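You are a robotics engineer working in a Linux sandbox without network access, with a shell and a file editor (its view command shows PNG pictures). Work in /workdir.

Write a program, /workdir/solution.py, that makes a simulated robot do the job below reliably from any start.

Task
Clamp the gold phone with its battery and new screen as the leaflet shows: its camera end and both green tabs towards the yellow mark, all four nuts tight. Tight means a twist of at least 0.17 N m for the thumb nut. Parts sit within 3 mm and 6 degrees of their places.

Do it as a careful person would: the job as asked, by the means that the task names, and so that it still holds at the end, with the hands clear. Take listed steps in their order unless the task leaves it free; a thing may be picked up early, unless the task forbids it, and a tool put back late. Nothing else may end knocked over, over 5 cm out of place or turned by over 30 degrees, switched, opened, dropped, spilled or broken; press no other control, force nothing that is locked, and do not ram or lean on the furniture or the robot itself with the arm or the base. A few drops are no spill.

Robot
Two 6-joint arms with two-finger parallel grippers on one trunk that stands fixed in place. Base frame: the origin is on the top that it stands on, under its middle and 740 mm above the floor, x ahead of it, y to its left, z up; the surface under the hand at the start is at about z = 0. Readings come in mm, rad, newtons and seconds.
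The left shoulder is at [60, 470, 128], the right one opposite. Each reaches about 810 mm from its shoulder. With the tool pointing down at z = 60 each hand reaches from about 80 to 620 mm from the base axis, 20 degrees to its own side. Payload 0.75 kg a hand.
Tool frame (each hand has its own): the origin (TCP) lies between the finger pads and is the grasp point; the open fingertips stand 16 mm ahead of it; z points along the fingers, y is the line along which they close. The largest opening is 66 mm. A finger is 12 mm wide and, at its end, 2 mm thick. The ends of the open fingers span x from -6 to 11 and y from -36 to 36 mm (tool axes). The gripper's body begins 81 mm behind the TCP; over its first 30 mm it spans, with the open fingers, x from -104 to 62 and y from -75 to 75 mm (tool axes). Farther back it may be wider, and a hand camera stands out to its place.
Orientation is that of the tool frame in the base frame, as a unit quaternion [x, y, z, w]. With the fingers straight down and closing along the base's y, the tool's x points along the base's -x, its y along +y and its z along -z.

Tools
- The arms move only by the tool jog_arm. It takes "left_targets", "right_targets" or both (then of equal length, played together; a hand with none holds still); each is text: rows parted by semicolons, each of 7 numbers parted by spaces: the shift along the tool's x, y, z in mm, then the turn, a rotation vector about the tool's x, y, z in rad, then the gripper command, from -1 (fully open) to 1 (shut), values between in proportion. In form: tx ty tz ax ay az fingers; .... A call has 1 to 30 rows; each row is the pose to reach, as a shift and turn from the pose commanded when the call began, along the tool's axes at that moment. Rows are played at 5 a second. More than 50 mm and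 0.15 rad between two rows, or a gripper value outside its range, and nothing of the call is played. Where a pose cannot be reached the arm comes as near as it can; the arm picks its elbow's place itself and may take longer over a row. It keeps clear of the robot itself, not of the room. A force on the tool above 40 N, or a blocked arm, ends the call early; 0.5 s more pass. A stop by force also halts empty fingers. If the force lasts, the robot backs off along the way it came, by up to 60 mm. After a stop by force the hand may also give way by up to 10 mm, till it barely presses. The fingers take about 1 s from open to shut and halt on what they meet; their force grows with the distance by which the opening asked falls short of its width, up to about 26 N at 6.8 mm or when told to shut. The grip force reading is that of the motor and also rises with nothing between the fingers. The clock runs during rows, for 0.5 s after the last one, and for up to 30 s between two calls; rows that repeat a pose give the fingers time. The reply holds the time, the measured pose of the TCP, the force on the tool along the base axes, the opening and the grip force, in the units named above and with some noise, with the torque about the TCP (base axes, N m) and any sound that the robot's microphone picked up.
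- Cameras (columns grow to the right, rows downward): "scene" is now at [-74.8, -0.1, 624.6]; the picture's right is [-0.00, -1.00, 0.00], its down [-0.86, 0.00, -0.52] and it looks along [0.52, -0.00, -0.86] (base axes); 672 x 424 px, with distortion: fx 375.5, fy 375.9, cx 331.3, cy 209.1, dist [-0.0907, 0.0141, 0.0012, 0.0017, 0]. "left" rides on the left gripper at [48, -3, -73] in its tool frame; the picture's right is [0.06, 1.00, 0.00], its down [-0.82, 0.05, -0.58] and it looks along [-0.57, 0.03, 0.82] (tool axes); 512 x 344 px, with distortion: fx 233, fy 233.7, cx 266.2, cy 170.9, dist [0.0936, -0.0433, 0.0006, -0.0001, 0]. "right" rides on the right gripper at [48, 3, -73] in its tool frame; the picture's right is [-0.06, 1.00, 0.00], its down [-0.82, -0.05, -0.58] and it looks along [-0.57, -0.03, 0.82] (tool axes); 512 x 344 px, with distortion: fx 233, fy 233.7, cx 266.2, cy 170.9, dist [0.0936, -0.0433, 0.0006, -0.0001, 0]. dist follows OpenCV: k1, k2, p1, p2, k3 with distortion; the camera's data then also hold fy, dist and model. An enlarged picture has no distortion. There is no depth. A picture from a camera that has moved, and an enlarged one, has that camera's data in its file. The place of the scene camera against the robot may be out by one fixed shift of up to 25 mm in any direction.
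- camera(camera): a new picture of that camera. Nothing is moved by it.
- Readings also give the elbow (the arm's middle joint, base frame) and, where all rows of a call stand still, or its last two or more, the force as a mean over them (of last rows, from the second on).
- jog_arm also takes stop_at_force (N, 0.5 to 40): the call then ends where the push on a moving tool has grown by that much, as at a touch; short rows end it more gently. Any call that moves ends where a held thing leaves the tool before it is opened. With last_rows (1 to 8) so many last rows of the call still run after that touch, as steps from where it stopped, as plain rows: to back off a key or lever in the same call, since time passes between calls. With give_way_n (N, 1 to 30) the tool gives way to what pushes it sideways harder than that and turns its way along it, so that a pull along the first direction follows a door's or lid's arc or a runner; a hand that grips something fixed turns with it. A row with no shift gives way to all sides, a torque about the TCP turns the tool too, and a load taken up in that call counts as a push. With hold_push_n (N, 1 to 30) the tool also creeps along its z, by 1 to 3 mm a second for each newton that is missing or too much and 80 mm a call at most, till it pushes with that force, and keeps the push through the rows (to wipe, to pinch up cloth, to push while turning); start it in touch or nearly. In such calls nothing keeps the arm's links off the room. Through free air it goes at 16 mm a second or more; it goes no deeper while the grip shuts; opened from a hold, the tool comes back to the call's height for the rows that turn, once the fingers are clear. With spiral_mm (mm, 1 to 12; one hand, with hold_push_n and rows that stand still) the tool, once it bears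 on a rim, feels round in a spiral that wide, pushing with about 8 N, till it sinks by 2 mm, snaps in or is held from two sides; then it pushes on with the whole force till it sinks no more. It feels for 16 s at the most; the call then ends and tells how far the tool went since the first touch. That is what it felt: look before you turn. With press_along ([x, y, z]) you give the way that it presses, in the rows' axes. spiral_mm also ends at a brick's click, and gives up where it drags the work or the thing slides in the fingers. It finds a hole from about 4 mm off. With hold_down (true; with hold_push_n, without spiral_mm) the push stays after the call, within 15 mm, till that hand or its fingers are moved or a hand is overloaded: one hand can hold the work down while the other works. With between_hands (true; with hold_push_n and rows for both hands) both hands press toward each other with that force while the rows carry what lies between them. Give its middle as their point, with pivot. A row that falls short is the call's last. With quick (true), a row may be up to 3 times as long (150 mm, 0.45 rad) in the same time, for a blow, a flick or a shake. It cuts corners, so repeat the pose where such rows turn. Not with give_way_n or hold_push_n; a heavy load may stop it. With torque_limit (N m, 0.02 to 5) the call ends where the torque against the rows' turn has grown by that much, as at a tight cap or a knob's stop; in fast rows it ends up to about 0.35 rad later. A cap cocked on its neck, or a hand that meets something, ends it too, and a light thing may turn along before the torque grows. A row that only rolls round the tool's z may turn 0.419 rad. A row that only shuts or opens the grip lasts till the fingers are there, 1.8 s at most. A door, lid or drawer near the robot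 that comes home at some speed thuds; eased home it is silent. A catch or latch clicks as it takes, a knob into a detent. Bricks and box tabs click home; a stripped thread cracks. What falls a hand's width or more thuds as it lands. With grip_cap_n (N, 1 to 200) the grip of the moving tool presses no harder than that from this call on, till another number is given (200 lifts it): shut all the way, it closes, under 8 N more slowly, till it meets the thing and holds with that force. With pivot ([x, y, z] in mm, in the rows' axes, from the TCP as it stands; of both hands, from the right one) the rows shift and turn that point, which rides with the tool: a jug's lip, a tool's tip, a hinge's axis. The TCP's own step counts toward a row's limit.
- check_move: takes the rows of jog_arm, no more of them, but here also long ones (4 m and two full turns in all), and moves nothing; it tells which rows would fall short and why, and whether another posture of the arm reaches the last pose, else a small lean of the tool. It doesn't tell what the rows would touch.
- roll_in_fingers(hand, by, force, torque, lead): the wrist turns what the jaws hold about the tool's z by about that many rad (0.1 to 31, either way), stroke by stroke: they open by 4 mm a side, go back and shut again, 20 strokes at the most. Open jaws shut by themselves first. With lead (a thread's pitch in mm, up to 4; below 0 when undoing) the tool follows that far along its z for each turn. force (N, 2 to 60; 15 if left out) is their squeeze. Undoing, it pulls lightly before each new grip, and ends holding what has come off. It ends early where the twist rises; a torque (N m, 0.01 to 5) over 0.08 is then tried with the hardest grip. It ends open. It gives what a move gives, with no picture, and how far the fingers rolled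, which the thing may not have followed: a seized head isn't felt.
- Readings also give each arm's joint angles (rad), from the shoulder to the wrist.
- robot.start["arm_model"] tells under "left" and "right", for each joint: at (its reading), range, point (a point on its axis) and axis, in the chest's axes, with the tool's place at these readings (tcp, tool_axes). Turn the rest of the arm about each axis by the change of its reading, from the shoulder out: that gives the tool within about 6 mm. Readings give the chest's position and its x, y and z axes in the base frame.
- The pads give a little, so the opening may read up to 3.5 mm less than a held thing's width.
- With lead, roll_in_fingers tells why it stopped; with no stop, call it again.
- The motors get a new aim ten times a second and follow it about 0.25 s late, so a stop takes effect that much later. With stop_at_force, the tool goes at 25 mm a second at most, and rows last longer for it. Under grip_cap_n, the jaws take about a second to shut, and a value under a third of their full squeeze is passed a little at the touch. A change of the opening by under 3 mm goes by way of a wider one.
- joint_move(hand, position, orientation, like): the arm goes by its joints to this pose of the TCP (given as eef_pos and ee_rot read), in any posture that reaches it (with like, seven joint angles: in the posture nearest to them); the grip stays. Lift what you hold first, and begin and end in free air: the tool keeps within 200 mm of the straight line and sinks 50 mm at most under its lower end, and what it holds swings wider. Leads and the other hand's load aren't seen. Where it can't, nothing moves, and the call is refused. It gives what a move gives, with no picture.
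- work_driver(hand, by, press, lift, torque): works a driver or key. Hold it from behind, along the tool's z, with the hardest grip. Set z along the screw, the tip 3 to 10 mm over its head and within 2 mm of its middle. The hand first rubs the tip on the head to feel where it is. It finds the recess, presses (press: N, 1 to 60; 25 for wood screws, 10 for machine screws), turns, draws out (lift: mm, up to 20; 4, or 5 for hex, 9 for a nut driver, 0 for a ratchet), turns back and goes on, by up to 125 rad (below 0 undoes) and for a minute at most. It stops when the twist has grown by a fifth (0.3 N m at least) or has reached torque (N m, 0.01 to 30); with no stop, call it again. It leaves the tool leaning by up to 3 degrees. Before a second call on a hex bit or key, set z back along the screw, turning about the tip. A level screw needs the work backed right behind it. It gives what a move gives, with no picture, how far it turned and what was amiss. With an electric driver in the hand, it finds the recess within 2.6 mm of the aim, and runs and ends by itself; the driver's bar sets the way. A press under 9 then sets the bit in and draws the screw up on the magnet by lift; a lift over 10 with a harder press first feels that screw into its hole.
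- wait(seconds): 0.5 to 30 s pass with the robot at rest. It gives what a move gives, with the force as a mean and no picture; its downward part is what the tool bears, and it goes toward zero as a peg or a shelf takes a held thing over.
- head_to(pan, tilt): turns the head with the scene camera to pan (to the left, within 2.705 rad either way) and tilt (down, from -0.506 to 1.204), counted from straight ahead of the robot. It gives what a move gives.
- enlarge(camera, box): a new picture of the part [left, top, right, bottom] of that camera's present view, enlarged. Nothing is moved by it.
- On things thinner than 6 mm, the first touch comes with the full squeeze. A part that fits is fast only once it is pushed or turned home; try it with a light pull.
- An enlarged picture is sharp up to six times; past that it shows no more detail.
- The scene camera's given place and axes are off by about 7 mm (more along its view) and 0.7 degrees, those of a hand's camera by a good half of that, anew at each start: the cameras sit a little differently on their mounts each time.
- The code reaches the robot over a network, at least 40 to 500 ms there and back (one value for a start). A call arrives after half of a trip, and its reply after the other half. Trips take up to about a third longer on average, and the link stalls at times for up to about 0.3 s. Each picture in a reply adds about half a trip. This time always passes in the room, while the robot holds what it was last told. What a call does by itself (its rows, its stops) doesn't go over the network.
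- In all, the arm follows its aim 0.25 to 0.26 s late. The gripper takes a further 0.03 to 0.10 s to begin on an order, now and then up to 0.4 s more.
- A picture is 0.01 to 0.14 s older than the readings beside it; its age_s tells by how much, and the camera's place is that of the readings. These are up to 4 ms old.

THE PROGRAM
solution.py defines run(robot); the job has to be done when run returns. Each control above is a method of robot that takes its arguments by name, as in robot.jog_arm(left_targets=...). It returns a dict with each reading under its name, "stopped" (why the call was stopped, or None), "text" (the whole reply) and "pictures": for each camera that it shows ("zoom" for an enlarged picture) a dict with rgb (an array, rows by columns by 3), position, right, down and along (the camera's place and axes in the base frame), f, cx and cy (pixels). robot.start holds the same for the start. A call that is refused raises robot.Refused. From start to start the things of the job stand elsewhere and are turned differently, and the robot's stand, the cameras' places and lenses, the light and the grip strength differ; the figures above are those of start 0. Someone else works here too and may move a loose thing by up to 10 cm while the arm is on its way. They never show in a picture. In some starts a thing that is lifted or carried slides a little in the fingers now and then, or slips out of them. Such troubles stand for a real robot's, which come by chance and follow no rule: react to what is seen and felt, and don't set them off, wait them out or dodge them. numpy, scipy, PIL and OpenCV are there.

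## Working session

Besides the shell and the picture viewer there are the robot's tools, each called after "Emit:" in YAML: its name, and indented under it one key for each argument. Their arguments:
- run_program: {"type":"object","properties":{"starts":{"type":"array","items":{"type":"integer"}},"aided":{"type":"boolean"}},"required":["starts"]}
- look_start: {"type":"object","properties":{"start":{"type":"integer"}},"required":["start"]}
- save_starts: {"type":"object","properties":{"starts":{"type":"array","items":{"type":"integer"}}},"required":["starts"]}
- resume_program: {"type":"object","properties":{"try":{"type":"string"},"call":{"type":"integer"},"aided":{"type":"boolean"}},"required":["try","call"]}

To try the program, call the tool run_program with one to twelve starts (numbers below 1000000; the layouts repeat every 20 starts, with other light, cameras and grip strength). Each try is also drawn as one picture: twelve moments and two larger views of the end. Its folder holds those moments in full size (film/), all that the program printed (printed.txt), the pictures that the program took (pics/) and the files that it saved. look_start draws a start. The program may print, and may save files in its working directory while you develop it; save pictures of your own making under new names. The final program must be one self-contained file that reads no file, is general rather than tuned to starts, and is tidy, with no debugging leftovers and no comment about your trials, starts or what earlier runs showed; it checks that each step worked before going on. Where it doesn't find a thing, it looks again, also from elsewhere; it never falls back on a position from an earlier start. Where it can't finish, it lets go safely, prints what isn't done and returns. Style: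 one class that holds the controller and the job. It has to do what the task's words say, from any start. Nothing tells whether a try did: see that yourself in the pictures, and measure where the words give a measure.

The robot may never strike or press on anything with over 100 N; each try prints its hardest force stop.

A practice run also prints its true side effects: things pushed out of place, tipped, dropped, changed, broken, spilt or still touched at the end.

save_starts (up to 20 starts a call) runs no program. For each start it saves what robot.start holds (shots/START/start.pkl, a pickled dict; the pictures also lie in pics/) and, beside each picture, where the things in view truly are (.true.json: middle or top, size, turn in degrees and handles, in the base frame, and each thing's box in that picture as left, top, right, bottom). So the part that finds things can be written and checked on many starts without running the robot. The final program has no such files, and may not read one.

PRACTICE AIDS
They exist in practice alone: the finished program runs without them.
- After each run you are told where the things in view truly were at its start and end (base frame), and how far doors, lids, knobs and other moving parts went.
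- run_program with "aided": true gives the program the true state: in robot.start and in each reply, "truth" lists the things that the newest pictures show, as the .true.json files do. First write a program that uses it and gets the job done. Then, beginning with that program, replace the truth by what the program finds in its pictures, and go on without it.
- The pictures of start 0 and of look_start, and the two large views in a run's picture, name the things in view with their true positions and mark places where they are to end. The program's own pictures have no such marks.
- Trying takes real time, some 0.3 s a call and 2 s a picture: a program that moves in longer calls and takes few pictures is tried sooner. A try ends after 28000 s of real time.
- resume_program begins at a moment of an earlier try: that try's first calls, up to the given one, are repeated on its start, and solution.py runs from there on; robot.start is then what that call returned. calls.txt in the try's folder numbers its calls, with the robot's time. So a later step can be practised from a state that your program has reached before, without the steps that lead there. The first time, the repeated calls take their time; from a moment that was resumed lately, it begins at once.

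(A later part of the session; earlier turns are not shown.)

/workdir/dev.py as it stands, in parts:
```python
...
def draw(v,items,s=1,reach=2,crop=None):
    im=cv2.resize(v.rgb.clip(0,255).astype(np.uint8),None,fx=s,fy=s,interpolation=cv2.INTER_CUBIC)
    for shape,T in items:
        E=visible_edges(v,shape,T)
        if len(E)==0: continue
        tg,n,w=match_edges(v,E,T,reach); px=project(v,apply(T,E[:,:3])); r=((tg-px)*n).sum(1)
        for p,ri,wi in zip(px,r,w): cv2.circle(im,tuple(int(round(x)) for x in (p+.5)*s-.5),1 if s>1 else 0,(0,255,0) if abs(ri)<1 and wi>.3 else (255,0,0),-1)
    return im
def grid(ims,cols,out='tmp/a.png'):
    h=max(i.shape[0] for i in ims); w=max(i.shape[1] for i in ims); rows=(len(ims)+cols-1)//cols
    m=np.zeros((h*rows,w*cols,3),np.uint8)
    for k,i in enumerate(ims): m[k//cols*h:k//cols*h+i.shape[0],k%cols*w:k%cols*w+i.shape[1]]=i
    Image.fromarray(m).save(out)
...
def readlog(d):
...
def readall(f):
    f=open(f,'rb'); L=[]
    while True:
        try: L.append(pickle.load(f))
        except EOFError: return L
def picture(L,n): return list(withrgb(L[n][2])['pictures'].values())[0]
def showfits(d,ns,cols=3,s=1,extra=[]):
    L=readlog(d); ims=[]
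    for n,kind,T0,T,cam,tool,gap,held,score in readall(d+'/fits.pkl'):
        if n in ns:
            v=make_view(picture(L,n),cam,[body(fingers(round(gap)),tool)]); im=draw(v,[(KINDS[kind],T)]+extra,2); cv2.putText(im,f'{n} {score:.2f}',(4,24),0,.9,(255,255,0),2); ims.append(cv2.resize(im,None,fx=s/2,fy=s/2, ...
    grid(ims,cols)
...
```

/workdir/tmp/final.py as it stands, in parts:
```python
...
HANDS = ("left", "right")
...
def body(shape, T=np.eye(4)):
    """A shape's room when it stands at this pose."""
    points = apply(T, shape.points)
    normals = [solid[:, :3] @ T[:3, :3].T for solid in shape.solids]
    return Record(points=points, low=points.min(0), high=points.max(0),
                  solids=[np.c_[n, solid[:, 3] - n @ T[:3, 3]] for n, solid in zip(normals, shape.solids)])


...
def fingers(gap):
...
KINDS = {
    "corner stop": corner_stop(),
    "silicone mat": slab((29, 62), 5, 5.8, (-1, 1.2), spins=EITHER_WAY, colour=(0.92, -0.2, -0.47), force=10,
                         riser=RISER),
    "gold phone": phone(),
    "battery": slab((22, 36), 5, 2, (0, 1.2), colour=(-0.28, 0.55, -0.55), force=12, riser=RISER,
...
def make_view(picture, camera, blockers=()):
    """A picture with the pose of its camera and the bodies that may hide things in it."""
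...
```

Emit:
run_program:
  starts: [0,1,2,3,4,8,12,14]
  aided: true

```text
start 0: the program ran to its end; ended at 1509 s after 698 calls; force stops 14, the hardest at 55 N; side effects: cl nut2 is still touched; picture: runs/020_start0/film.png
truly, at the start (base frame, mm): corner stop middle [167.0, 97.0, 14.0], turned -136.0 degrees; corner stop middle [368.0, -148.0, 22.0], turned -116.0 degrees; corner stop middle [435.0, -394.0, 14.0], turned -113.0 degrees; corner stop middle [326.0, -230.0, 22.0], turned -11.0 degrees; silicone mat middle [277.0, 411.0, 19.0], turned -90.0 degrees; blue battery middle [372.0, 256.0, 18.0], turned -90.0 degrees; gold phone body middle [277.0, 256.0, 20.0], turned -90.0 degrees; new screen middle [467.0, 256.0, 18.0], turned -90.0 degrees; foam pad middle [372.0, 411.0, 20.0], turned -90.0 degrees; pressure plate middle [528.0, 479.0, 22.0], turned -118.0 degrees; cross bar middle [205.0, -360.0, 10.0], turned 27.0 degrees; cross bar middle [537.0, -239.0, 11.0], turned 141.0 degrees; buffer ring middle [474.0, -167.0, 13.0], turned -7.0 degrees; buffer ring middle [192.0, -142.0, 5.0], turned -178.0 degrees; buffer ring middle [200.0, -66.0, 5.0], turned -180.0 degrees; buffer ring middle [393.0, -320.0, 13.0], turned 119.0 degrees
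truly, at the end (base frame, mm): corner stop middle [400.0, 113.0, 34.0], turned 1.0 degrees; corner stop middle [344.0, -10.0, 34.0], turned -179.0 degrees; corner stop middle [401.0, -10.0, 34.0], turned -90.0 degrees; corner stop middle [343.0, 112.0, 34.0], turned 90.0 degrees; silicone mat middle [372.0, 51.0, 22.0], turned -90.0 degrees; gold phone body middle [371.0, 51.0, 29.0], turned -89.0 degrees; new screen middle [372.0, 51.0, 34.0], turned -90.0 degrees; foam pad middle [371.0, 52.0, 40.0], turned -89.0 degrees; pressure plate middle [373.0, 51.0, 58.0], turned -89.0 degrees; cross bar middle [372.0, 82.0, 58.0], turned -179.0 degrees; cross bar middle [373.0, 21.0, 58.0], turned -180.0 degrees; buffer ring middle [423.0, 82.0, 68.0], turned -52.0 degrees; buffer ring middle [424.0, 21.0, 68.0], turned 120.0 degrees; buffer ring middle [321.0, 20.0, 68.0], turned -173.0 degrees; buffer ring middle [319.0, 81.0, 68.0], turned 128.0 degrees; thumb nut middle [314.0, -334.0, 15.0], turned 61.0 degrees
gain: stopped in row 6 (right hand): the force on the tool passed its limit at 45 N (the readings are from after the stop); the commanded pose is now the measured one.
Trying again: stopped in row 6 (right hand): the force on the tool passed its limit at 41 N (the readings are from after the stop); the commanded pose is now the measured one.
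Trying again: stopped in row 6 (right hand): the force on the tool passed its limit at 46 N (the readings are from after the stop); the commanded pose is now the measured one.
Trying again: stopped in row 6 (right hand): the force on the tool passed its limit at 45 N (the readings are from after the stop); the commanded pose is now the measured one.
Trying again: stopped in row 6 (right hand): the force on the tool passed its limit at 40 N (the readings are from after the stop); the commanded pose is now the measured one.
Trying again: stopped in row 6 (right hand): the force on the tool passed its limit at 47 N (the readings are from after the stop); the commanded pose is now the measured one.
Trying again: stopped in row 6 (right hand): the force on the tool passed its limit at 46 N (the readings are from after the stop); the commanded pose is now the measured one.
Trying again: stopped in row 6 (right hand): the force on the tool passed its limit at 55 N (the readings are from after the stop); the commanded pose is now the measured one.
Trying again: stopped in row 6 (right hand): the force on the tool passed its limit at 47 N (the readings are from after the stop); the commanded pose is now the measured one.
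Trying again: stopped in row 6 (right hand): the force on the tool passed its limit at 40 N (the readings are from after the stop); the commanded pose is now the measured one.
Trying again: stopped in row 6 (right hand): the force on the tool passed its limit at 47 N (the readings are from after the stop); the commanded pose is now the measured one.
Trying again: stopped in row 6 (right hand): the force on the tool passed its limit at 43 N (the readings are from after the stop); the commanded pose is now the measured one.
Trying again: stopped in row 6 (right hand): the force on the tool passed its limit at 46 N (the readings are from after the stop); the commanded pose is now the measured one.
Giving up: the thumb nut could not be put on.
Not done: put on a thumb nut, put on a thumb nut, put on a thumb nut, put on a thumb nut, tighten a thumb nut, tighten a thumb nut, tighten a thumb nut, tighten a thumb nut.

start 1: the program ran to its end; ended at 1829 s after 852 calls; force stops 0; side effects: none; picture: runs/020_start1/film.png
truly, at the start (base frame, mm): corner stop middle [324.0, -246.0, 22.0], turned 119.0 degrees; corner stop middle [338.0, -96.0, 22.0], turned -86.0 degrees; corner stop middle [243.0, -262.0, 22.0], turned 78.0 degrees; corner stop middle [425.0, -284.0, 22.0], turned 92.0 degrees; silicone mat middle [277.0, 411.0, 19.0], turned -90.0 degrees; blue battery middle [372.0, 256.0, 18.0], turned -90.0 degrees; gold phone body middle [277.0, 256.0, 20.0], turned -90.0 degrees; new screen middle [467.0, 256.0, 18.0], turned -90.0 degrees; foam pad middle [372.0, 411.0, 20.0], turned -90.0 degrees; pressure plate middle [509.0, 497.0, 21.0], turned 116.0 degrees; cross bar middle [284.0, -157.0, 13.0], turned 160.0 degrees; cross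 bar middle [532.0, -247.0, 11.0], turned -20.0 degrees; buffer ring middle [377.0, -263.0, 13.0], turned 29.0 degrees; buffer ring middle [182.0, -206.0, 5.0], turned -75.0 degrees; buffer ring middle [353.0, -329.0, 13.0], turned -96.0 degrees; buffer ring middle [263.0, -322.0, 13.0], turned -136.0 degrees
truly, at the end (base frame, mm): corner stop middle [344.0, -10.0, 34.0], turned -180.0 degrees; corner stop middle [400.0, 113.0, 34.0], turned 0.0 degrees; corner stop middle [400.0, -10.0, 34.0], turned -90.0 degrees; corner stop middle [344.0, 113.0, 34.0], turned 90.0 degrees; silicone mat middle [372.0, 52.0, 22.0], turned -90.0 degrees; gold phone body middle [372.0, 52.0, 29.0], turned -90.0 degrees; foam pad middle [372.0, 52.0, 40.0], turned -90.0 degrees; pressure plate middle [372.0, 51.0, 58.0], turned 90.0 degrees; cross bar middle [371.0, 21.0, 58.0], turned 0.0 degrees; cross bar middle [371.0, 81.0, 58.0], turned 0.0 degrees; buffer ring middle [320.0, 22.0, 68.0], turned -62.0 degrees; buffer ring middle [425.0, 21.0, 68.0], turned -140.0 degrees; buffer ring middle [320.0, 82.0, 68.0], turned -97.0 degrees; buffer ring middle [424.0, 81.0, 68.0], turned 173.0 degrees; thumb nut middle [320.0, 22.0, 79.0], turned 100.0 degrees; thumb nut middle [320.0, 82.0, 79.0], turned 42.0 degrees
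Trying again: the fingers do not meet the thumb nut as they should.
The phone is clamped and all four nuts are tight.

start 2: the program ran to its end; ended at 1957 s after 918 calls; force stops 0; side effects: none; picture: runs/020_start2/film.png
truly, at the start (base frame, mm): corner stop middle [361.0, -379.0, 22.0], turned -165.0 degrees; corner stop middle [106.0, -107.0, 14.0], turned 29.0 degrees; corner stop middle [453.0, -414.0, 14.0], turned 163.0 degrees; corner stop middle [426.0, -325.0, 22.0], turned 6.0 degrees; silicone mat middle [227.0, 361.0, 19.0], turned -90.0 degrees; blue battery middle [322.0, 206.0, 18.0], turned -90.0 degrees; gold phone body middle [227.0, 206.0, 20.0], turned -90.0 degrees; new screen middle [417.0, 206.0, 18.0], turned -90.0 degrees; foam pad middle [322.0, 361.0, 20.0], turned -90.0 degrees; pressure plate middle [503.0, 351.0, 19.0], turned 62.0 degrees; cross bar middle [378.0, -200.0, 13.0], turned 90.0 degrees; cross bar middle [559.0, -276.0, 5.0], turned -157.0 degrees; buffer ring middle [166.0, 19.0, 8.0], turned -85.0 degrees; buffer ring middle [425.0, 17.0, 13.0], turned 122.0 degrees; buffer ring middle [422.0, -177.0, 13.0], turned -58.0 degrees; buffer ring middle [225.0, -323.0, 13.0], turned 132.0 degrees
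truly, at the end (base frame, mm): corner stop middle [350.0, -61.0, 34.0], turned -90.0 degrees; corner stop middle [350.0, 62.0, 34.0], turned 0.0 degrees; corner stop middle [294.0, -60.0, 34.0], turned 180.0 degrees; corner stop middle [294.0, 62.0, 34.0], turned 90.0 degrees; silicone mat middle [322.0, 1.0, 22.0], turned -90.0 degrees; gold phone body middle [323.0, 0.0, 29.0], turned -90.0 degrees; new screen middle [323.0, 1.0, 34.0], turned -90.0 degrees; foam pad middle [323.0, 1.0, 40.0], turned -90.0 degrees; pressure plate middle [323.0, 0.0, 58.0], turned 90.0 degrees; cross bar middle [321.0, -30.0, 58.0], turned 0.0 degrees; cross bar middle [322.0, 31.0, 58.0], turned 180.0 degrees; buffer ring middle [270.0, 31.0, 68.0], turned 30.0 degrees; buffer ring middle [375.0, 31.0, 68.0], turned -127.0 degrees; thumb nut middle [374.0, -29.0, 79.0], turned 102.0 degrees; thumb nut middle [270.0, 31.0, 79.0], turned 48.0 degrees; thumb nut middle [374.0, 31.0, 79.0], turned 153.0 degrees
Trying again: the battery does not sit as it should.
Trying again: the buffer ring does not sit as it should.
Trying again: the buffer ring is not where it was.
Trying again: the buffer ring is not where it was.
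Trying again: the buffer ring is not where it was.
Trying again: the buffer ring is not where it was.
Trying again: the buffer ring is not where it was.
Trying again: the buffer ring is not where it was.
The phone is clamped and all four nuts are tight.

start 3: the program ran to its end; ended at 2138 s after 999 calls; force stops 0; side effects: none; picture: runs/020_start3/film.png
truly, at the start (base frame, mm): corner stop middle [442.0, -147.0, 22.0], turned -77.0 degrees; corner stop middle [395.0, -414.0, 13.0], turned -179.0 degrees; corner stop middle [449.0, -338.0, 22.0], turned -114.0 degrees; corner stop middle [216.0, -213.0, 22.0], turned 54.0 degrees; silicone mat middle [227.0, 361.0, 19.0], turned -90.0 degrees; blue battery middle [322.0, 206.0, 18.0], turned -90.0 degrees; gold phone body middle [227.0, 206.0, 20.0], turned -90.0 degrees; new screen middle [417.0, 206.0, 18.0], turned -90.0 degrees; foam pad middle [322.0, 361.0, 20.0], turned -90.0 degrees; pressure plate middle [489.0, 348.0, 19.0], turned -70.0 degrees; cross bar middle [278.0, -342.0, 13.0], turned 82.0 degrees; cross bar middle [349.0, -176.0, 13.0], turned -70.0 degrees; buffer ring middle [218.0, 22.0, 13.0], turned 124.0 degrees; buffer ring middle [119.0, -208.0, 5.0], turned 87.0 degrees; buffer ring middle [170.0, -195.0, 9.0], turned 109.0 degrees; buffer ring middle [124.0, -83.0, 5.0], turned 113.0 degrees
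truly, at the end (base frame, mm): corner stop middle [350.0, 62.0, 34.0], turned -1.0 degrees; corner stop middle [294.0, 62.0, 34.0], turned 90.0 degrees; corner stop middle [349.0, -61.0, 34.0], turned -90.0 degrees; corner stop middle [293.0, -60.0, 34.0], turned 180.0 degrees; gold phone body middle [321.0, 0.0, 29.0], turned -91.0 degrees; new screen middle [321.0, 1.0, 34.0], turned -91.0 degrees; foam pad middle [321.0, 1.0, 40.0], turned -91.0 degrees; pressure plate middle [321.0, 0.0, 58.0], turned -91.0 degrees; cross bar middle [322.0, -29.0, 58.0], turned 0.0 degrees; cross bar middle [322.0, 31.0, 58.0], turned -1.0 degrees; buffer ring middle [374.0, 31.0, 68.0], turned 51.0 degrees; buffer ring middle [269.0, 31.0, 68.0], turned -88.0 degrees; thumb nut middle [269.0, -29.0, 79.0], turned 58.0 degrees; thumb nut middle [270.0, 31.0, 79.0], turned 126.0 degrees; thumb nut middle [374.0, 30.0, 79.0], turned -32.0 degrees; thumb nut middle [373.0, -30.0, 79.0], turned 11.0 degrees
The phone is clamped and all four nuts are tight.

start 4: the program ran to its end; ended at 647 s after 308 calls; force stops 0; side effects: none; picture: runs/020_start4/film.png
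truly, at the start (base frame, mm): corner stop middle [187.0, -341.0, 14.0], turned -163.0 degrees; corner stop middle [371.0, -284.0, 22.0], turned 65.0 degrees; corner stop middle [500.0, -300.0, 22.0], turned -65.0 degrees; silicone mat middle [277.0, 411.0, 19.0], turned -90.0 degrees; blue battery middle [372.0, 256.0, 18.0], turned -90.0 degrees; gold phone body middle [277.0, 256.0, 20.0], turned -90.0 degrees; new screen middle [467.0, 256.0, 18.0], turned -90.0 degrees; foam pad middle [372.0, 411.0, 20.0], turned -90.0 degrees; pressure plate middle [534.0, 456.0, 19.0], turned 83.0 degrees; cross bar middle [199.0, -203.0, 9.0], turned 109.0 degrees; cross bar middle [492.0, -194.0, 13.0], turned -90.0 degrees; buffer ring middle [164.0, 94.0, 5.0], turned 6.0 degrees; buffer ring middle [403.0, -371.0, 5.0], turned 36.0 degrees; buffer ring middle [415.0, -176.0, 13.0], turned 31.0 degrees; buffer ring middle [247.0, -56.0, 13.0], turned -62.0 degrees; thumb nut middle [215.0, 31.0, 12.0], turned 97.0 degrees
truly, at the end (base frame, mm): corner stop middle [400.0, -10.0, 34.0], turned -90.0 degrees; corner stop middle [344.0, -10.0, 34.0], turned -180.0 degrees; corner stop middle [344.0, 112.0, 34.0], turned 90.0 degrees; corner stop middle [400.0, 112.0, 34.0], turned 0.0 degrees; silicone mat middle [371.0, 52.0, 23.0], turned -90.0 degrees; blue battery middle [372.0, 256.0, 18.0], turned -90.0 degrees; gold phone body middle [209.0, 297.0, 9.0], turned -90.0 degrees; new screen middle [467.0, 256.0, 18.0], turned -90.0 degrees; foam pad middle [372.0, 411.0, 20.0], turned -90.0 degrees; pressure plate middle [534.0, 456.0, 19.0], turned 84.0 degrees; cross bar middle [199.0, -203.0, 9.0], turned 109.0 degrees; cross bar middle [492.0, -194.0, 13.0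], turned -90.0 degrees; buffer ring middle [164.0, 94.0, 5.0], turned 6.0 degrees; buffer ring middle [403.0, -371.0, 5.0], turned 36.0 degrees; buffer ring middle [415.0, -176.0, 13.0], turned 31.0 degrees; buffer ring middle [247.0, -56.0, 13.0], turned -62.0 degrees
Trying again: stopped in row 12 (left hand): the held thing left the tool; the commanded pose is now the measured one.
Trying again: the fingers do not meet the gold phone as they should.
Trying again: the fingers do not meet the gold phone as they should.
Trying again: the fingers do not meet the gold phone as they should.
Trying again: the fingers do not meet the gold phone as they should.
Trying again: the fingers do not meet the gold phone as they should.
Trying again: the fingers do not meet the gold phone as they should.
Trying again: the fingers do not meet the gold phone as they should.
Giving up: the gold phone could not be put on.
Not done: put on a gold phone, put on a battery, put on a new screen, put on a foam pad, put on a pressure plate, put on a cross bar, put on a cross bar, put on a buffer ring, put on a buffer ring, put on a buffer ring, put on a buffer ring, put on a thumb nut, put on a thumb nut, put on a thumb nut, put on a thumb nut, tighten a thumb nut, tighten a thumb nut, tighten a thumb nut, tighten a thumb nut.

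start 8: the program ran to its end; ended at 1820 s after 832 calls; force stops 0; side effects: none; picture: runs/020_start8/film.png
truly, at the start (base frame, mm): corner stop middle [211.0, -3.0, 14.0], turned -98.0 degrees; corner stop middle [140.0, -61.0, 14.0], turned -49.0 degrees; corner stop middle [198.0, -282.0, 14.0], turned -79.0 degrees; corner stop middle [497.0, -85.0, 22.0], turned 71.0 degrees; silicone mat middle [277.0, 361.0, 19.0], turned -90.0 degrees; blue battery middle [372.0, 206.0, 18.0], turned -90.0 degrees; gold phone body middle [277.0, 206.0, 20.0], turned -90.0 degrees; new screen middle [467.0, 206.0, 18.0], turned -90.0 degrees; foam pad middle [372.0, 361.0, 20.0], turned -90.0 degrees; pressure plate middle [514.0, 373.0, 25.0], turned 29.0 degrees; cross bar middle [246.0, -448.0, 5.0], turned 146.0 degrees; cross bar middle [516.0, -294.0, 13.0], turned -102.0 degrees; buffer ring middle [319.0, -269.0, 13.0], turned 146.0 degrees; buffer ring middle [194.0, 90.0, 5.0], turned -115.0 degrees; buffer ring middle [221.0, -116.0, 9.0], turned -153.0 degrees; buffer ring middle [375.0, -197.0, 13.0], turned 106.0 degrees
truly, at the end (base frame, mm): corner stop middle [401.0, 62.0, 34.0], turned 0.0 degrees; corner stop middle [401.0, -61.0, 34.0], turned -90.0 degrees; corner stop middle [344.0, -61.0, 34.0], turned 180.0 degrees; corner stop middle [344.0, 62.0, 34.0], turned 90.0 degrees; silicone mat middle [373.0, 0.0, 22.0], turned -90.0 degrees; gold phone body middle [373.0, 0.0, 29.0], turned -90.0 degrees; new screen middle [372.0, 1.0, 34.0], turned -90.0 degrees; foam pad middle [372.0, 1.0, 40.0], turned -90.0 degrees; pressure plate middle [373.0, 0.0, 58.0], turned -90.0 degrees; cross bar middle [373.0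, -29.0, 58.0], turned 0.0 degrees; cross bar middle [372.0, 30.0, 58.0], turned -180.0 degrees; buffer ring middle [425.0, 31.0, 68.0], turned 130.0 degrees; buffer ring middle [320.0, 30.0, 68.0], turned 37.0 degrees; thumb nut middle [320.0, -30.0, 79.0], turned 24.0 degrees; thumb nut middle [320.0, 30.0, 79.0], turned -124.0 degrees; thumb nut middle [424.0, 30.0, 79.0], turned 90.0 degrees
The phone is clamped and all four nuts are tight.

start 12: the program ran to its end; ended at 2061 s after 946 calls; force stops 0; side effects: none; picture: runs/020_start12/film.png
truly, at the start (base frame, mm): corner stop middle [344.0, -272.0, 22.0], turned 1.0 degrees; corner stop middle [217.0, -367.0, 13.0], turned -101.0 degrees; corner stop middle [312.0, -215.0, 22.0], turned 25.0 degrees; corner stop middle [233.0, -252.0, 22.0], turned 148.0 degrees; silicone mat middle [277.0, 411.0, 19.0], turned -90.0 degrees; blue battery middle [372.0, 256.0, 18.0], turned -90.0 degrees; gold phone body middle [277.0, 256.0, 20.0], turned -90.0 degrees; new screen middle [467.0, 256.0, 18.0], turned -90.0 degrees; foam pad middle [372.0, 411.0, 20.0], turned -90.0 degrees; pressure plate middle [518.0, 484.0, 23.0], turned 74.0 degrees; cross bar middle [442.0, -194.0, 13.0], turned -90.0 degrees; cross bar middle [482.0, -302.0, 13.0], turned -158.0 degrees; buffer ring middle [462.0, -81.0, 13.0], turned -95.0 degrees; buffer ring middle [576.0, -238.0, 5.0], turned 156.0 degrees; buffer ring middle [240.0, -389.0, 5.0], turned -52.0 degrees; buffer ring middle [301.0, -327.0, 13.0], turned 94.0 degrees
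truly, at the end (base frame, mm): corner stop middle [401.0, 112.0, 34.0], turned 0.0 degrees; corner stop middle [344.0, 113.0, 34.0], turned 90.0 degrees; corner stop middle [400.0, -10.0, 34.0], turned -90.0 degrees; corner stop middle [343.0, -10.0, 34.0], turned 180.0 degrees; silicone mat middle [372.0, 52.0, 22.0], turned -90.0 degrees; gold phone body middle [372.0, 51.0, 29.0], turned -90.0 degrees; new screen middle [371.0, 52.0, 34.0], turned -90.0 degrees; foam pad middle [372.0, 52.0, 40.0], turned -90.0 degrees; pressure plate middle [373.0, 51.0, 58.0], turned 90.0 degrees; cross bar middle [372.0, 82.0, 58.0], turned -180.0 degrees; cross bar middle [371.0, 21.0, 58.0], turned -180.0 degrees; buffer ring middle [424.0, 22.0, 68.0], turned -98.0 degrees; buffer ring middle [320.0, 81.0, 68.0], turned 81.0 degrees; buffer ring middle [425.0, 81.0, 68.0], turned -98.0 degrees; buffer ring middle [320.0, 22.0, 68.0], turned -9.0 degrees; thumb nut middle [424.0, 21.0, 79.0], turned -114.0 degrees
Trying again: the corner stop is not where it was.
Trying again: the buffer ring does not sit as it should.
Trying again: stopped in row 5 (left hand): the held thing left the tool; the commanded pose is now the measured one.
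The phone is clamped and all four nuts are tight.

start 14: the program ran to its end; ended at 678 s after 245 calls; force stops 0; side effects: none; picture: runs/020_start14/film.png
truly, at the start (base frame, mm): corner stop middle [128.0, -93.0, 14.0], turned -22.0 degrees; corner stop middle [501.0, -248.0, 22.0], turned 75.0 degrees; corner stop middle [430.0, -441.0, 14.0], turned -113.0 degrees; corner stop middle [444.0, -156.0, 22.0], turned -91.0 degrees; silicone mat middle [277.0, 361.0, 19.0], turned -90.0 degrees; blue battery middle [372.0, 206.0, 18.0], turned -90.0 degrees; gold phone body middle [277.0, 206.0, 20.0], turned -90.0 degrees; new screen middle [467.0, 206.0, 18.0], turned -90.0 degrees; foam pad middle [372.0, 361.0, 20.0], turned -90.0 degrees; pressure plate middle [489.0, 420.0, 27.0], turned 41.0 degrees; cross bar middle [442.0, -320.0, 13.0], turned -90.0 degrees; cross bar middle [319.0, -387.0, 13.0], turned -173.0 degrees; buffer ring middle [567.0, -286.0, 5.0], turned 145.0 degrees; buffer ring middle [219.0, -274.0, 9.0], turned -28.0 degrees; buffer ring middle [606.0, -259.0, 5.0], turned -176.0 degrees; buffer ring middle [378.0, -462.0, 5.0], turned 109.0 degrees
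truly, at the end (base frame, mm): corner stop middle [400.0, 62.0, 34.0], turned 0.0 degrees; corner stop middle [344.0, -60.0, 34.0], turned 179.0 degrees; corner stop middle [344.0, 62.0, 34.0], turned 90.0 degrees; corner stop middle [400.0, -60.0, 34.0], turned -90.0 degrees; silicone mat middle [372.0, 1.0, 23.0], turned -90.0 degrees; blue battery middle [372.0, 206.0, 18.0], turned -90.0 degrees; gold phone body middle [372.0, 0.0, 29.0], turned -90.0 degrees; new screen middle [467.0, 206.0, 18.0], turned -90.0 degrees; foam pad middle [372.0, 361.0, 20.0], turned -90.0 degrees; pressure plate middle [489.0, 420.0, 27.0], turned 41.0 degrees; cross bar middle [442.0, -320.0, 13.0], turned -90.0 degrees; cross bar middle [319.0, -387.0, 13.0], turned -173.0 degrees; buffer ring middle [567.0, -286.0, 5.0], turned 145.0 degrees; buffer ring middle [219.0, -274.0, 9.0], turned -27.0 degrees; buffer ring middle [606.0, -259.0, 5.0], turned -176.0 degrees; buffer ring middle [378.0, -462.0, 5.0], turned 109.0 degrees
Trying again: stopped in row 5 (left hand): the held thing left the tool; the commanded pose is now the measured one.
Trying again: no battery is found within reach.
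Trying again: no battery is found within reach.
Trying again: no battery is found within reach.
Trying again: no battery is found within reach.
Trying again: no battery is found within reach.
Trying again: no battery is found within reach.
Trying again: no battery is found within reach.
Trying again: no battery is found within reach.
Trying again: no battery is found within reach.
Trying again: no battery is found within reach.
Trying again: no battery is found within reach.
Trying again: no battery is found within reach.
Trying again: no battery is found within reach.
Trying again: no battery is found within reach.
Trying again: no battery is found within reach.
Trying again: no battery is found within reach.
Giving up: the battery could not be put on.
Not done: put on a battery, put on a new screen, put on a foam pad, put on a pressure plate, put on a cross bar, put on a cross bar, put on a buffer ring, put on a buffer ring, put on a buffer ring, put on a buffer ring, put on a thumb nut, put on a thumb nut, put on a thumb nut, put on a thumb nut, tighten a thumb nut, tighten a thumb nut, tighten a thumb nut, tighten a thumb nut.
```

```bash
cd /workdir; for s in 0 1 2 3 4 8 12 14; do ./sum.sh 20 $s | cut -c1-1000; done
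```

```text
0  S20 |60 0r:X~v |89 1r:~v |109 2l:~v |132 3r c3 stage: |146 3l: s0.06 <150 advance the corner stop is not where it was> S20 |154 3l:~v |177 4l:~v |198 5l:~v |218 6l:Xv |242 7l:~v |263 8l:~v |284 9l t9 L9:v |303 10r t11:XX~v |340 11r c3 t7 L28:X~v |369 12l:~v s0.37 |394 13r L15:~v s0.43 |415 14r c2 L30:~~ s0.52v |438 15r L15:X~v |465 16r:v s0.36 <482 seat the thumb nut does not sit as it should> S20 |485 16r:XXXXXXXXXXXX <579 insert the thumb nut does not go in> S20 |589 16r:XXX s0.31 <626 standing_off the thumb nut can't be made out in the f> <631 set_down stopped in row 6 (right hand): the force on > <636 set_down stopped in row 6 (right hand): the force on > <641 set_down stopped in row 6 (right hand): the force on > <646 set_down stopped in row 6 (right hand): the force on > <651 set_down stopped in row 6 (right hand): the force on > <656 set_down stopped in row 6 (right hand): the force on > <661 set_down stopped in row 6 (right hand): the force on > <666 set_down stopped in row 
1  S20 |59 0r:X~v |84 1r:~v |107 2r c3 stage: |119 2l:~v |144 3r c3 stage: |158 3l:~v |183 4l:~v |202 5l:~v |221 6l:Xv |246 7l:~v |268 8l:~v |288 9l t6:v |308 10r:~v |332 11r c3 L29: |334 11r c3 L26:~v |359 12r:~v |379 13r L15:X~v |408 14r c2 L30: s0.45 s0.51XXXXX~v |458 15r L15:~v |478 16l:vooooooO |534 17l:XXXvoooooooO |619 18r c1 L15:vooooooO |687 19r c4 t89 L44:vooooooO..........-0.43 .........-0.43 ..........0.02! O <824 tighten the fingers do not meet the thumb nut as they> S20.....-0.52 ..-0.42  END 852 1829s
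2  S20 |64 0r:~v |83 1r:~v |103 2l:~v |129 3r c2:~~v |155 4l:~v |178 5l:~v |199 6l:v <217 seat the battery does not sit as it should> S20 |220 6r c1: |222 7l:~v |245 8l:~v |265 9l:v |282 10r:~v |302 11r c3 L15:~v |324 12r:~v |345 13r:XXXXX~v |398 14l:~~v s0.32 <423 seat the buffer ring does not sit as it should> S20 |429 14l c1 t146: s0.22 <432 advance the buffer ring is not where it was> S20 |440 14l c1 t145 L9: s0.23 <443 advance the buffer ring is not where it was> S20 |451 14l c1 t146: s0.22 <454 advance the buffer ring is not where it was> S20 |462 14l c1 t146 L9: s0.20 <465 advance the buffer ring is not where it was> S20 |473 14l c1 t146: s0.22 <476 advance the buffer ring is not where it was> S20 |490 15l c23 t89 stage: s0.51 |503 15r c5 t90 L45: |507 15r c9 t90 L30 stage: |521 15l: s0.01 <526 advance the buffer ring is not where it was> S20 |531 15l:~v |551 16r:XXvoooooooO |627 17l:vooooooO |695 18r:vooooooO |755 19r L15:voooooooO.......-0.42 ..........-0.37! O........-0.41 .-
3  S20 |62 0r:~v |82 1r:~v |104 2r c2 L15:~v |124 3r c9 t90 L30 stage: |138 3l:~v |160 4l:~v |180 5l:~v |200 6l:v |216 7l:~v |236 8l:~v |255 9l t6:Xv |281 10r:~v |304 11r:~v |325 12r: s0.49XXXX~v |369 13r:XXXX~~v |415 14l:X~v |441 15r t36 L22:~v s0.51 |463 16r:Xv s0.36oooooooO |527 17r L15:voooooooO |591 18r:vooooooO |661 19r c4 t89 L44:XvoooooooO..........-0.28! O..........-0.17! O..........-0.24! O..........-0.44 .........-0.44 ..........-0.18! O..........-0.2! O..........-0.11! O.........-0.43 .....-0.44  END 999 2138s
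4  S20 |61 0r:~v |84 1r:~v |105 2r c3 stage: |119 2l:X~v |146 3r c3 stage: |162 3l:~v |187 4l:~v |206 5l: <214 seat stopped in row 12 (left hand): the held thing le> S20 |219 5l: |221 5l t10 L10: <227 pick the fingers do not meet the gold phone as they s> S20 |231 5l: |233 5l t10 L10: <239 pick the fingers do not meet the gold phone as they s> S20 |243 5l: |245 5l t10 L10: <251 pick the fingers do not meet the gold phone as they s> S20 |255 5l: |257 5l t10 L10: <263 pick the fingers do not meet the gold phone as they s> S20 |267 5l: |269 5l t10 L10: <276 pick the fingers do not meet the gold phone as they s> S20 |280 5l: |282 5l t10 L10: <288 pick the fingers do not meet the gold phone as they s> S20 |292 5l: |294 5l t10 L10: <300 pick the fingers do not meet the gold phone as they s> S20 |304 5l: END 308 647s
8  S20 |60 0r:~v |82 1r:~v |103 2l:~v |126 3r c3 stage: |142 3l:~v |166 4l:~v |187 5l:~v |208 6l:XXXXv |256 7l:~v |276 8l:~v |296 9l t9:Xv |323 10r:X~v |353 11r L15: |356 11r c1 L13:~v |378 12r:X~v |405 13r L15:X~v |433 14r L15: s0.51 s0.52~v |453 15r c1 t42 L27:~v |473 16r:voooooooO |534 17r L15:vooooooO |601 18r L15:XXXvoooooooO |699 19r:vooooooO.....-0.41 ...-0.43 ..-0.4 .........-0.41  END 832 1820s
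12  S20 |61 0r: s0.11 <63 advance the corner stop is not where it was> S20 |67 0r:~v |85 1r:~~v |108 2r c3 stage: |121 2l:~v |143 3r c23 t90 stage: |158 3r c9 t90 L30 stage: |175 3l:~v |197 4l:~v |215 5l:~v |235 6l:Xv |260 7l:~v |282 8l:~v |302 9l t12 L12:Xv |326 10r L15:~v |348 11r c3 L30:X~v |379 12r:X~v s0.24 <408 seat the buffer ring does not sit as it should> S20 |422 13r L15:X~v |452 14r c2 L30:~v |477 15r L15:X~v |509 16l:voooooooO |567 17l L15: <578 pick stopped in row 5 (left hand): the held thing lef> S20 |584 17l L15:vooooooO |642 18r L15:voooooooO |713 19r L15:vooooooO......-0.41 .-0.41 ........-0.44 ..........-0.3! O..........-0.35! O..........-0.3! O..........-0.27! O.-0.41  END 946 2060s
14  S20 |59 0r:~v |76 1r:~v |97 2l:~v |119 3r c3 stage: |134 3l:~v |158 4l: <165 pick stopped in row 5 (left hand): the held thing lef> S20 |170 4l:~v |191 5l:X~v <213 plan no battery is found within reach> S20 <217 plan no battery is found within reach> S20 <219 plan no battery is found within reach> S20 <221 plan no battery is found within reach> S20 <223 plan no battery is found within reach> S20 <225 plan no battery is found within reach> S20 <227 plan no battery is found within reach> S20 <229 plan no battery is found within reach> S20 <231 plan no battery is found within reach> S20 <233 plan no battery is found within reach> S20 <235 plan no battery is found within reach> S20 <237 plan no battery is found within reach> S20 <239 plan no battery is found within reach> S20 <241 plan no battery is found within reach> S20 <243 plan no battery is found within reach> S20 <245 plan no battery is found within reach> END 245 443s
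```

View /workdir/runs/020_start0/film.png

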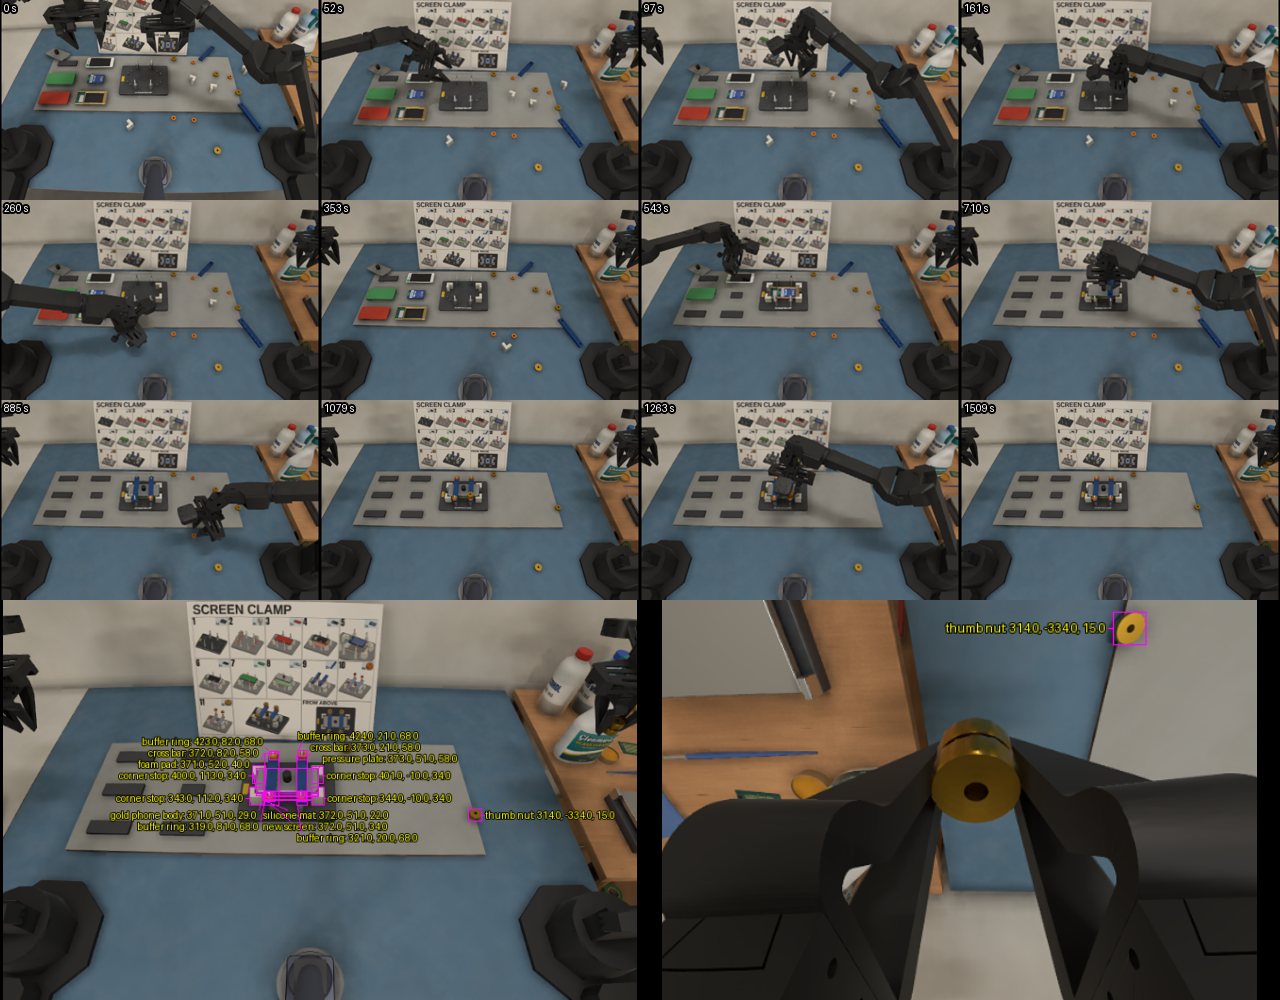

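```bash
cd /workdir && cat > tmp/nuts.py <<'E'
import re,sys,glob
for s in sys.argv[2:]:
    d=glob.glob(f'runs/{int(sys.argv[1]):03d}_start{s}')[0]; line=''
    for l in open(d+'/dev.txt'):
        m=re.match(r'\[(\d+) (\d+)s [^\]]*\] *(.*)',l)
        if not m: continue
        t=m[3]; w=t.split()
        if t.startswith('nut height'): h=w[2]
        if t.startswith('STROKE') and 'stop' in t: line+=f' O{w[2]}({w[4]},h{h})'
        if t.startswith('turn'): line+=f' {abs(float(w[4]))*100:.0f}'; gap=w[6]
        if t.startswith('TIGHT'):
            if 'run' in t: line+=f'>h{h} '
            else: print(s,m[1],line,'gap',gap,'h',h,t[-1]); line=''
E
python3 tmp/nuts.py 20 1 3 8 12
```

```text
1 766  O5.13(0.2,h0.75)>h-0.21  O0.27(0.41,h-0.4)>h-0.35  O5.29(0.11,h1.07)>h0.18  O5.35(0.36,h-0.08)>h-1.21  15 14 6 11 14 12 24 37 39 43 gap 22.4 h -0.58 2
1 783  20 17 3 11 6 15 22 30 43 gap 22.4 h -0.19 2
1 803  20 16 10 19 19 27 25 24 18 2 gap 0.0 h 0.22 0
1 841  O0.9(0.03,h0.39)>h0.36  36 30 22 39 52 gap 23.2 h -0.24 2
1 850  27 42 gap 23.2 h -0.81 2
3 755  O0.11(0.32,h-0.19)>h-0.26  O0.34(0.2,h-0.27)>h-0.06  O5.46(0.12,h0.97)>h0.15  O0.58(0.24,h-0.1)>h-0.4  2 19 28 37 36 32 31 31 31 28 gap 23.5 h -0.04 0
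3 785  O0.29(0.12,h0.16)>h-0.0  15 25 27 29 28 31 25 22 22 17 gap 23.9 h -0.08 0
3 816  O0.07(0.34,h0.04)>h0.1  12 21 31 37 38 34 29 32 25 24 gap 23.7 h 0.01 0
3 845  O0.25(0.17,h0.03)>h0.24  21 28 28 29 28 29 28 23 35 44 gap 23.1 h -0.21 2
3 866  22 15 11 11 9 3 20 34 44 gap 22.5 h -0.69 2
3 887  20 23 21 13 10 16 4 9 17 18 gap 22.3 h 0.02 0
3 919  O0.65(0.12,h0.16)>h-0.01  25 22 20 17 1 10 12 9 12 20 gap 22.5 h 0.07 0
3 950  O0.87(0.01,h0.07)>h0.06  29 31 31 33 33 27 20 26 23 11 gap 22.9 h -0.2 0
3 980  O0.03(0.14,h-0.16)>h-0.1  37 39 36 32 31 23 17 30 43 gap 23.1 h -0.27 2
3 997  26 25 23 36 44 gap 23.1 h 0.06 2
8 781  O0.57(0.15,h-0.23)>h-0.37  O5.41(0.19,h0.58)>h-0.92  O5.45(0.2,h0.58)>h0.22  O5.11(0.22,h1.21)>h0.11  37 30 26 14 41 gap 23.4 h -0.35 2
8 798  35 39 43 gap 22.8 h 1.35 2
8 811  34 40 gap 22.4 h 1.51 2
8 830  22 19 11 5 3 6 17 27 41 gap 22.4 h 0.66 2
12 790  O0.94(0.34,h0.05)>h0.05  O5.44(0.29,h0.68)>h-0.57  O0.27(0.43,h0.29)>h0.18  O5.14(0.45,h0.66)>h-0.33  2 5 20 40 38 41 gap 22.3 h 0.11 2
12 800  41 gap 22.3 h -0.18 2
12 816  24 18 11 4 7 18 31 44 gap 22.3 h 0.32 2
12 835  30 26 25 0 15 14 7 15 17 30 gap 22.0 h -0.45 0
12 865  O0.55(0.09,h-0.55)>h-0.72  32 26 22 21 0 14 13 8 16 35 gap 22.0 h -0.53 0
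12 895  O0.57(0.09,h-0.76)>h-0.33  26 27 21 20 4 11 11 8 16 30 gap 22.0 h -0.48 0
12 925  O0.57(0.07,h-0.48)>h-0.41  37 33 25 19 17 3 6 2 14 27 gap 22.0 h -0.67 0
12 944  O0.58(0.05,h-0.44)>h-0.38  41 gap 23.8 h -0.62 2
```

```bash
cd /workdir && python3 - <<'E'
from dev import *
for s in (1,2,3,8,12):
    d=f'runs/020_start{s}'; L=readlog(d); fw={h:[] for h in HANDS}; bk={h:[] for h in HANDS}; gaps=[]; F=[]
    for n,(name,k,r) in enumerate(L):
        for h in HANDS:
            t=k.get(h+'_targets','')
            if t.startswith('0 0 0 0 0') and not r.get('stopped'):
                a=float(t.split(';')[-1].split()[5]); z=Rotation.from_quat(r[h+'_ee_rot']).as_matrix()[:,2]; q=float(np.dot(r[h+'_torque'],z))
                if a>5: fw[h].append(q); gaps.append(r[h+'_finger_gap']); F.append(r[h+'_gripper_force'])
                if a<-3: bk[h].append(q)
    print(s,*[f'{h} fw {np.percentile(fw[h],[10,50,90])} back {np.percentile(bk[h],[10,50,90])}' for h in HANDS if fw[h]],'gap',np.percentile(gaps,[0,50,100]),'F',np.median(F))
L=readlog('runs/020_start12')
for n in list(range(823,835))+list(range(855,865)):
    name,k,r=L[n]
    if name=='jog_arm':
        h='right' if 'right_targets' in k else 'left'; print(n,h[0],r[h+'_joint angles'][6],r[h+'_torque'][2],r[h+'_finger_gap'],r[h+'_eef_pos'],r[h+'_wrist_force'])
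E
```

```text
1 left fw [-0.13 -0.09 -0.06] back [0.06 0.07 0.09] gap [22.  22.4 22.4] F 26.0
2 left fw [-0.13 -0.1  -0.08] back [0.04 0.07 0.1 ] right fw [-0.14 -0.09 -0.06] back [0.06 0.07 0.1 ] gap [22.1  22.95 23.8 ] F 33.1
3 left fw [-0.13 -0.1  -0.07] back [0.05 0.06 0.09] right fw [-0.11 -0.09 -0.07] back [0.03 0.05 0.08] gap [22.3 22.5 23.1] F 21.1
8 left fw [-0.12 -0.11 -0.1 ] back [0.05 0.07 0.1 ] right fw [-0.09 -0.07 -0.05] back [0.02 0.05 0.07] gap [22.  22.  23.8] F 28.1
12 left fw [-0.13 -0.1  -0.08] back [0.06 0.08 0.1 ] gap [22.  22.3 23.8] F 33.1
823 l 2.73 -0.01 23.8 [322.7, 82.7, 92.4] [-1.6, 1.2, -0.2]
824 l 2.7 0.31 23.8 [322.7, 82.4, 92.3] [1.2, -1.8, 3.0]
825 l 2.649 0.26 23.8 [322.6, 81.8, 91.9] [-1.9, 0.5, -0.2]
826 l 2.599 0.25 23.8 [322.6, 81.7, 91.9] [1.2, -1.4, 1.8]
827 l 2.541 0.0 23.4 [322.5, 81.1, 92.2] [2.0, -2.5, 1.6]
828 l 2.492 0.15 23.0 [322.4, 81.1, 92.2] [-0.1, -1.3, 0.3]
829 l 2.443 0.14 23.0 [322.4, 81.5, 92.2] [0.4, -1.9, 1.8]
830 l 2.389 0.07 22.3 [322.2, 81.0, 92.2] [-0.8, 0.7, -0.8]
831 l 2.344 0.15 22.3 [322.1, 80.8, 92.2] [-0.3, -2.4, -0.2]
832 l 2.295 0.17 22.0 [322.1, 81.0, 92.3] [-1.1, 0.7, 0.8]
833 l 2.246 0.3 22.0 [322.2, 81.2, 92.3] [-1.1, 1.2, -0.1]
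834 l 2.243 0.06 40.0 [322.8, 81.6, 92.3] [0.7, -2.1, 0.8]
855 l 2.649 0.26 23.8 [322.6, 82.6, 89.4] [0.4, -1.1, 0.9]
856 l 2.599 0.22 23.8 [322.7, 82.3, 89.4] [-0.1, -1.9, 0.2]
857 l 2.546 0.21 23.8 [322.6, 82.5, 89.4] [1.3, -2.2, -0.2]
858 l 2.487 0.0 23.4 [322.4, 81.9, 89.6] [0.2, -2.3, 0.2]
859 l 2.442 0.14 23.0 [322.3, 81.6, 89.7] [1.5, -3.7, -0.6]
860 l 2.398 0.13 22.7 [322.3, 81.9, 89.7] [-0.3, -1.7, 0.5]
861 l 2.339 0.08 22.3 [322.1, 81.5, 89.6] [1.9, -3.5, -0.1]
862 l 2.292 0.16 22.3 [322.2, 81.7, 89.7] [1.8, -2.2, 1.2]
863 l 2.25 0.35 22.0 [322.4, 82.1, 89.7] [0.8, -2.2, -0.5]
864 l 2.236 0.08 40.0 [322.8, 81.5, 89.6] [3.1, -4.7, 0.3]
```

```bash
cd /workdir && ./sum.sh 20 0 474 490; ./sum.sh 20 12 400 412;  ./sum.sh 20 2 408 433; python3 - <<'E'
from dev import *
def fits(d,ns,L=None):
    L=L or readlog(d); ims=[]
    for n,kind,T0,T,cam,tool,gap,held,score in readall(d+'/fits.pkl'):
        if n in ns:
            v=make_view(picture(L,n),cam,[body(fingers(round(gap)),tool)]); im=draw(v,[(KINDS[kind],T)],1); cv2.putText(im,f'{d[-2:]} {n} {score:.2f}',(4,24),0,.7,(255,255,0),2); ims.append(im)
    return ims
grid(fits('runs/020_start0',(482,))+fits('runs/020_start12',(408,))+fits('runs/020_start2',(423,432))+fits('runs/020_start4',(221,223)),3)
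E
```

```text
474 clamp [0.9 0.1 -0.1 -0.1 0.3 0.]
477 settle True 3 miss [0.3 -0.32 1.42] trim [-0.28 1.15 1.02]
479 sight thumb nut score 0.82 n 48 [0.6 0.1 -0.3 -0.1 0.6 0.]
479 off [-1.25 -0.23 5.88] 6.04 F [1.1, 3.4, 0.1]
479 sink True
480 fingers 30 gap 30.6 force 0.1
482 sight thumb nut score 0.36 n 28 [-0.8 0.2 13.9 155.8 -89.9 -0.4]
482 SETBACK in seat the thumb nut does not sit as it should
485 SURVEY 20
485 PLAN 16 thumb nut right cost 0.36 at [314. -337. 8.] tilt 0 lean 0 0 seat
487 sight thumb nut score 0.79 n 55 [0.5 -0.7 -0. -0.5 0.3 0.]
489 settle True 1 miss [-0.86 0.23 0.13] trim [0. 0. 0.]
490 fingers 0 gap 23.9 force 17.5
0 
401 settle False 4 miss [-0.58 -0.65 -0.74] trim [0.29 0.73 0.09]
403 sight buffer ring score 0.67 n 43 [0. 0. -0.1 -0. 0.3 -0.]
403 off [1.01 0.44 14.85] 14.91 F [1.1, 1.6, -0.5]
404 sway miss [0.91 0.28 2.38]
405 sight buffer ring score 0.82 n 35 [-0.6 -0.1 0.6 -0.2 4.1 -0.]
405 off [0.98 -0.59 0.67] 1.44 F [-1.0, -1.7, -0.6]
405 sink True
406 fingers 24 gap 24.5 force 0.1
408 sight buffer ring score 0.24 n 12 [0.2 0.3 -0. -0.5 0.2 -0.]
408 SETBACK in seat the buffer ring does not sit as it should
12 
408 settle True 4 miss [-0.36 -0.27 -0.98] trim [-0.1 0.02 -1.99]
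409 fingers 0 gap 16.4 force 9.3
412 sight buffer ring score 0.71 n 39 [-0.1 0. -0.9 0. -5.5 0.]
413 clamp [0.3 0.1 -0.2 -0.1 -0.1 0.1]
414 settle True 1 miss [0.23 0.4 0.5] trim [0. 0. 0.]
416 sight buffer ring score 0.71 n 40 [0.3 0. -0.3 0.1 1.5 0.]
416 off [-0.59 0.01 11.03] 11.29 F [8.0, -10.2, 0.8]
417 sway miss [0.08 -0.57 5.69]
418 sight buffer ring score 0.84 n 34 [0.2 0. 0.2 0.2 3.9 0.]
418 off [0.08 -0.5 4.58] 5.37 F [-0.7, 1.1, 1.9]
419 sway miss [-0.22 0.64 3.39]
420 sight buffer ring score 0.82 n 33 [0.1 0. 0.1 0. 2.9 0.]
420 off [0.58 -0.49 1.63] 2.97 F [1.5, -2.8, 4.2]
420 sink True
421 fingers 24 gap 24.3 force 0.0
423 sight buffer ring score 0.32 n 15 [0.1 0.2 -0.4 -0.6 0.1 -0.]
423 SETBACK in seat the buffer ring does not sit as it should
429 SURVEY 20
429 PLAN 14 buffer ring left cost 1.18 at [417. 33. 22.] tilt 146 lean 8 30 seat
432 sight buffer ring score 0.22 n 12 [-17.2 0.4 0. 0.3 0.1 3.2]
432 SETBACK in advance the buffer ring is not where it was
2 
```

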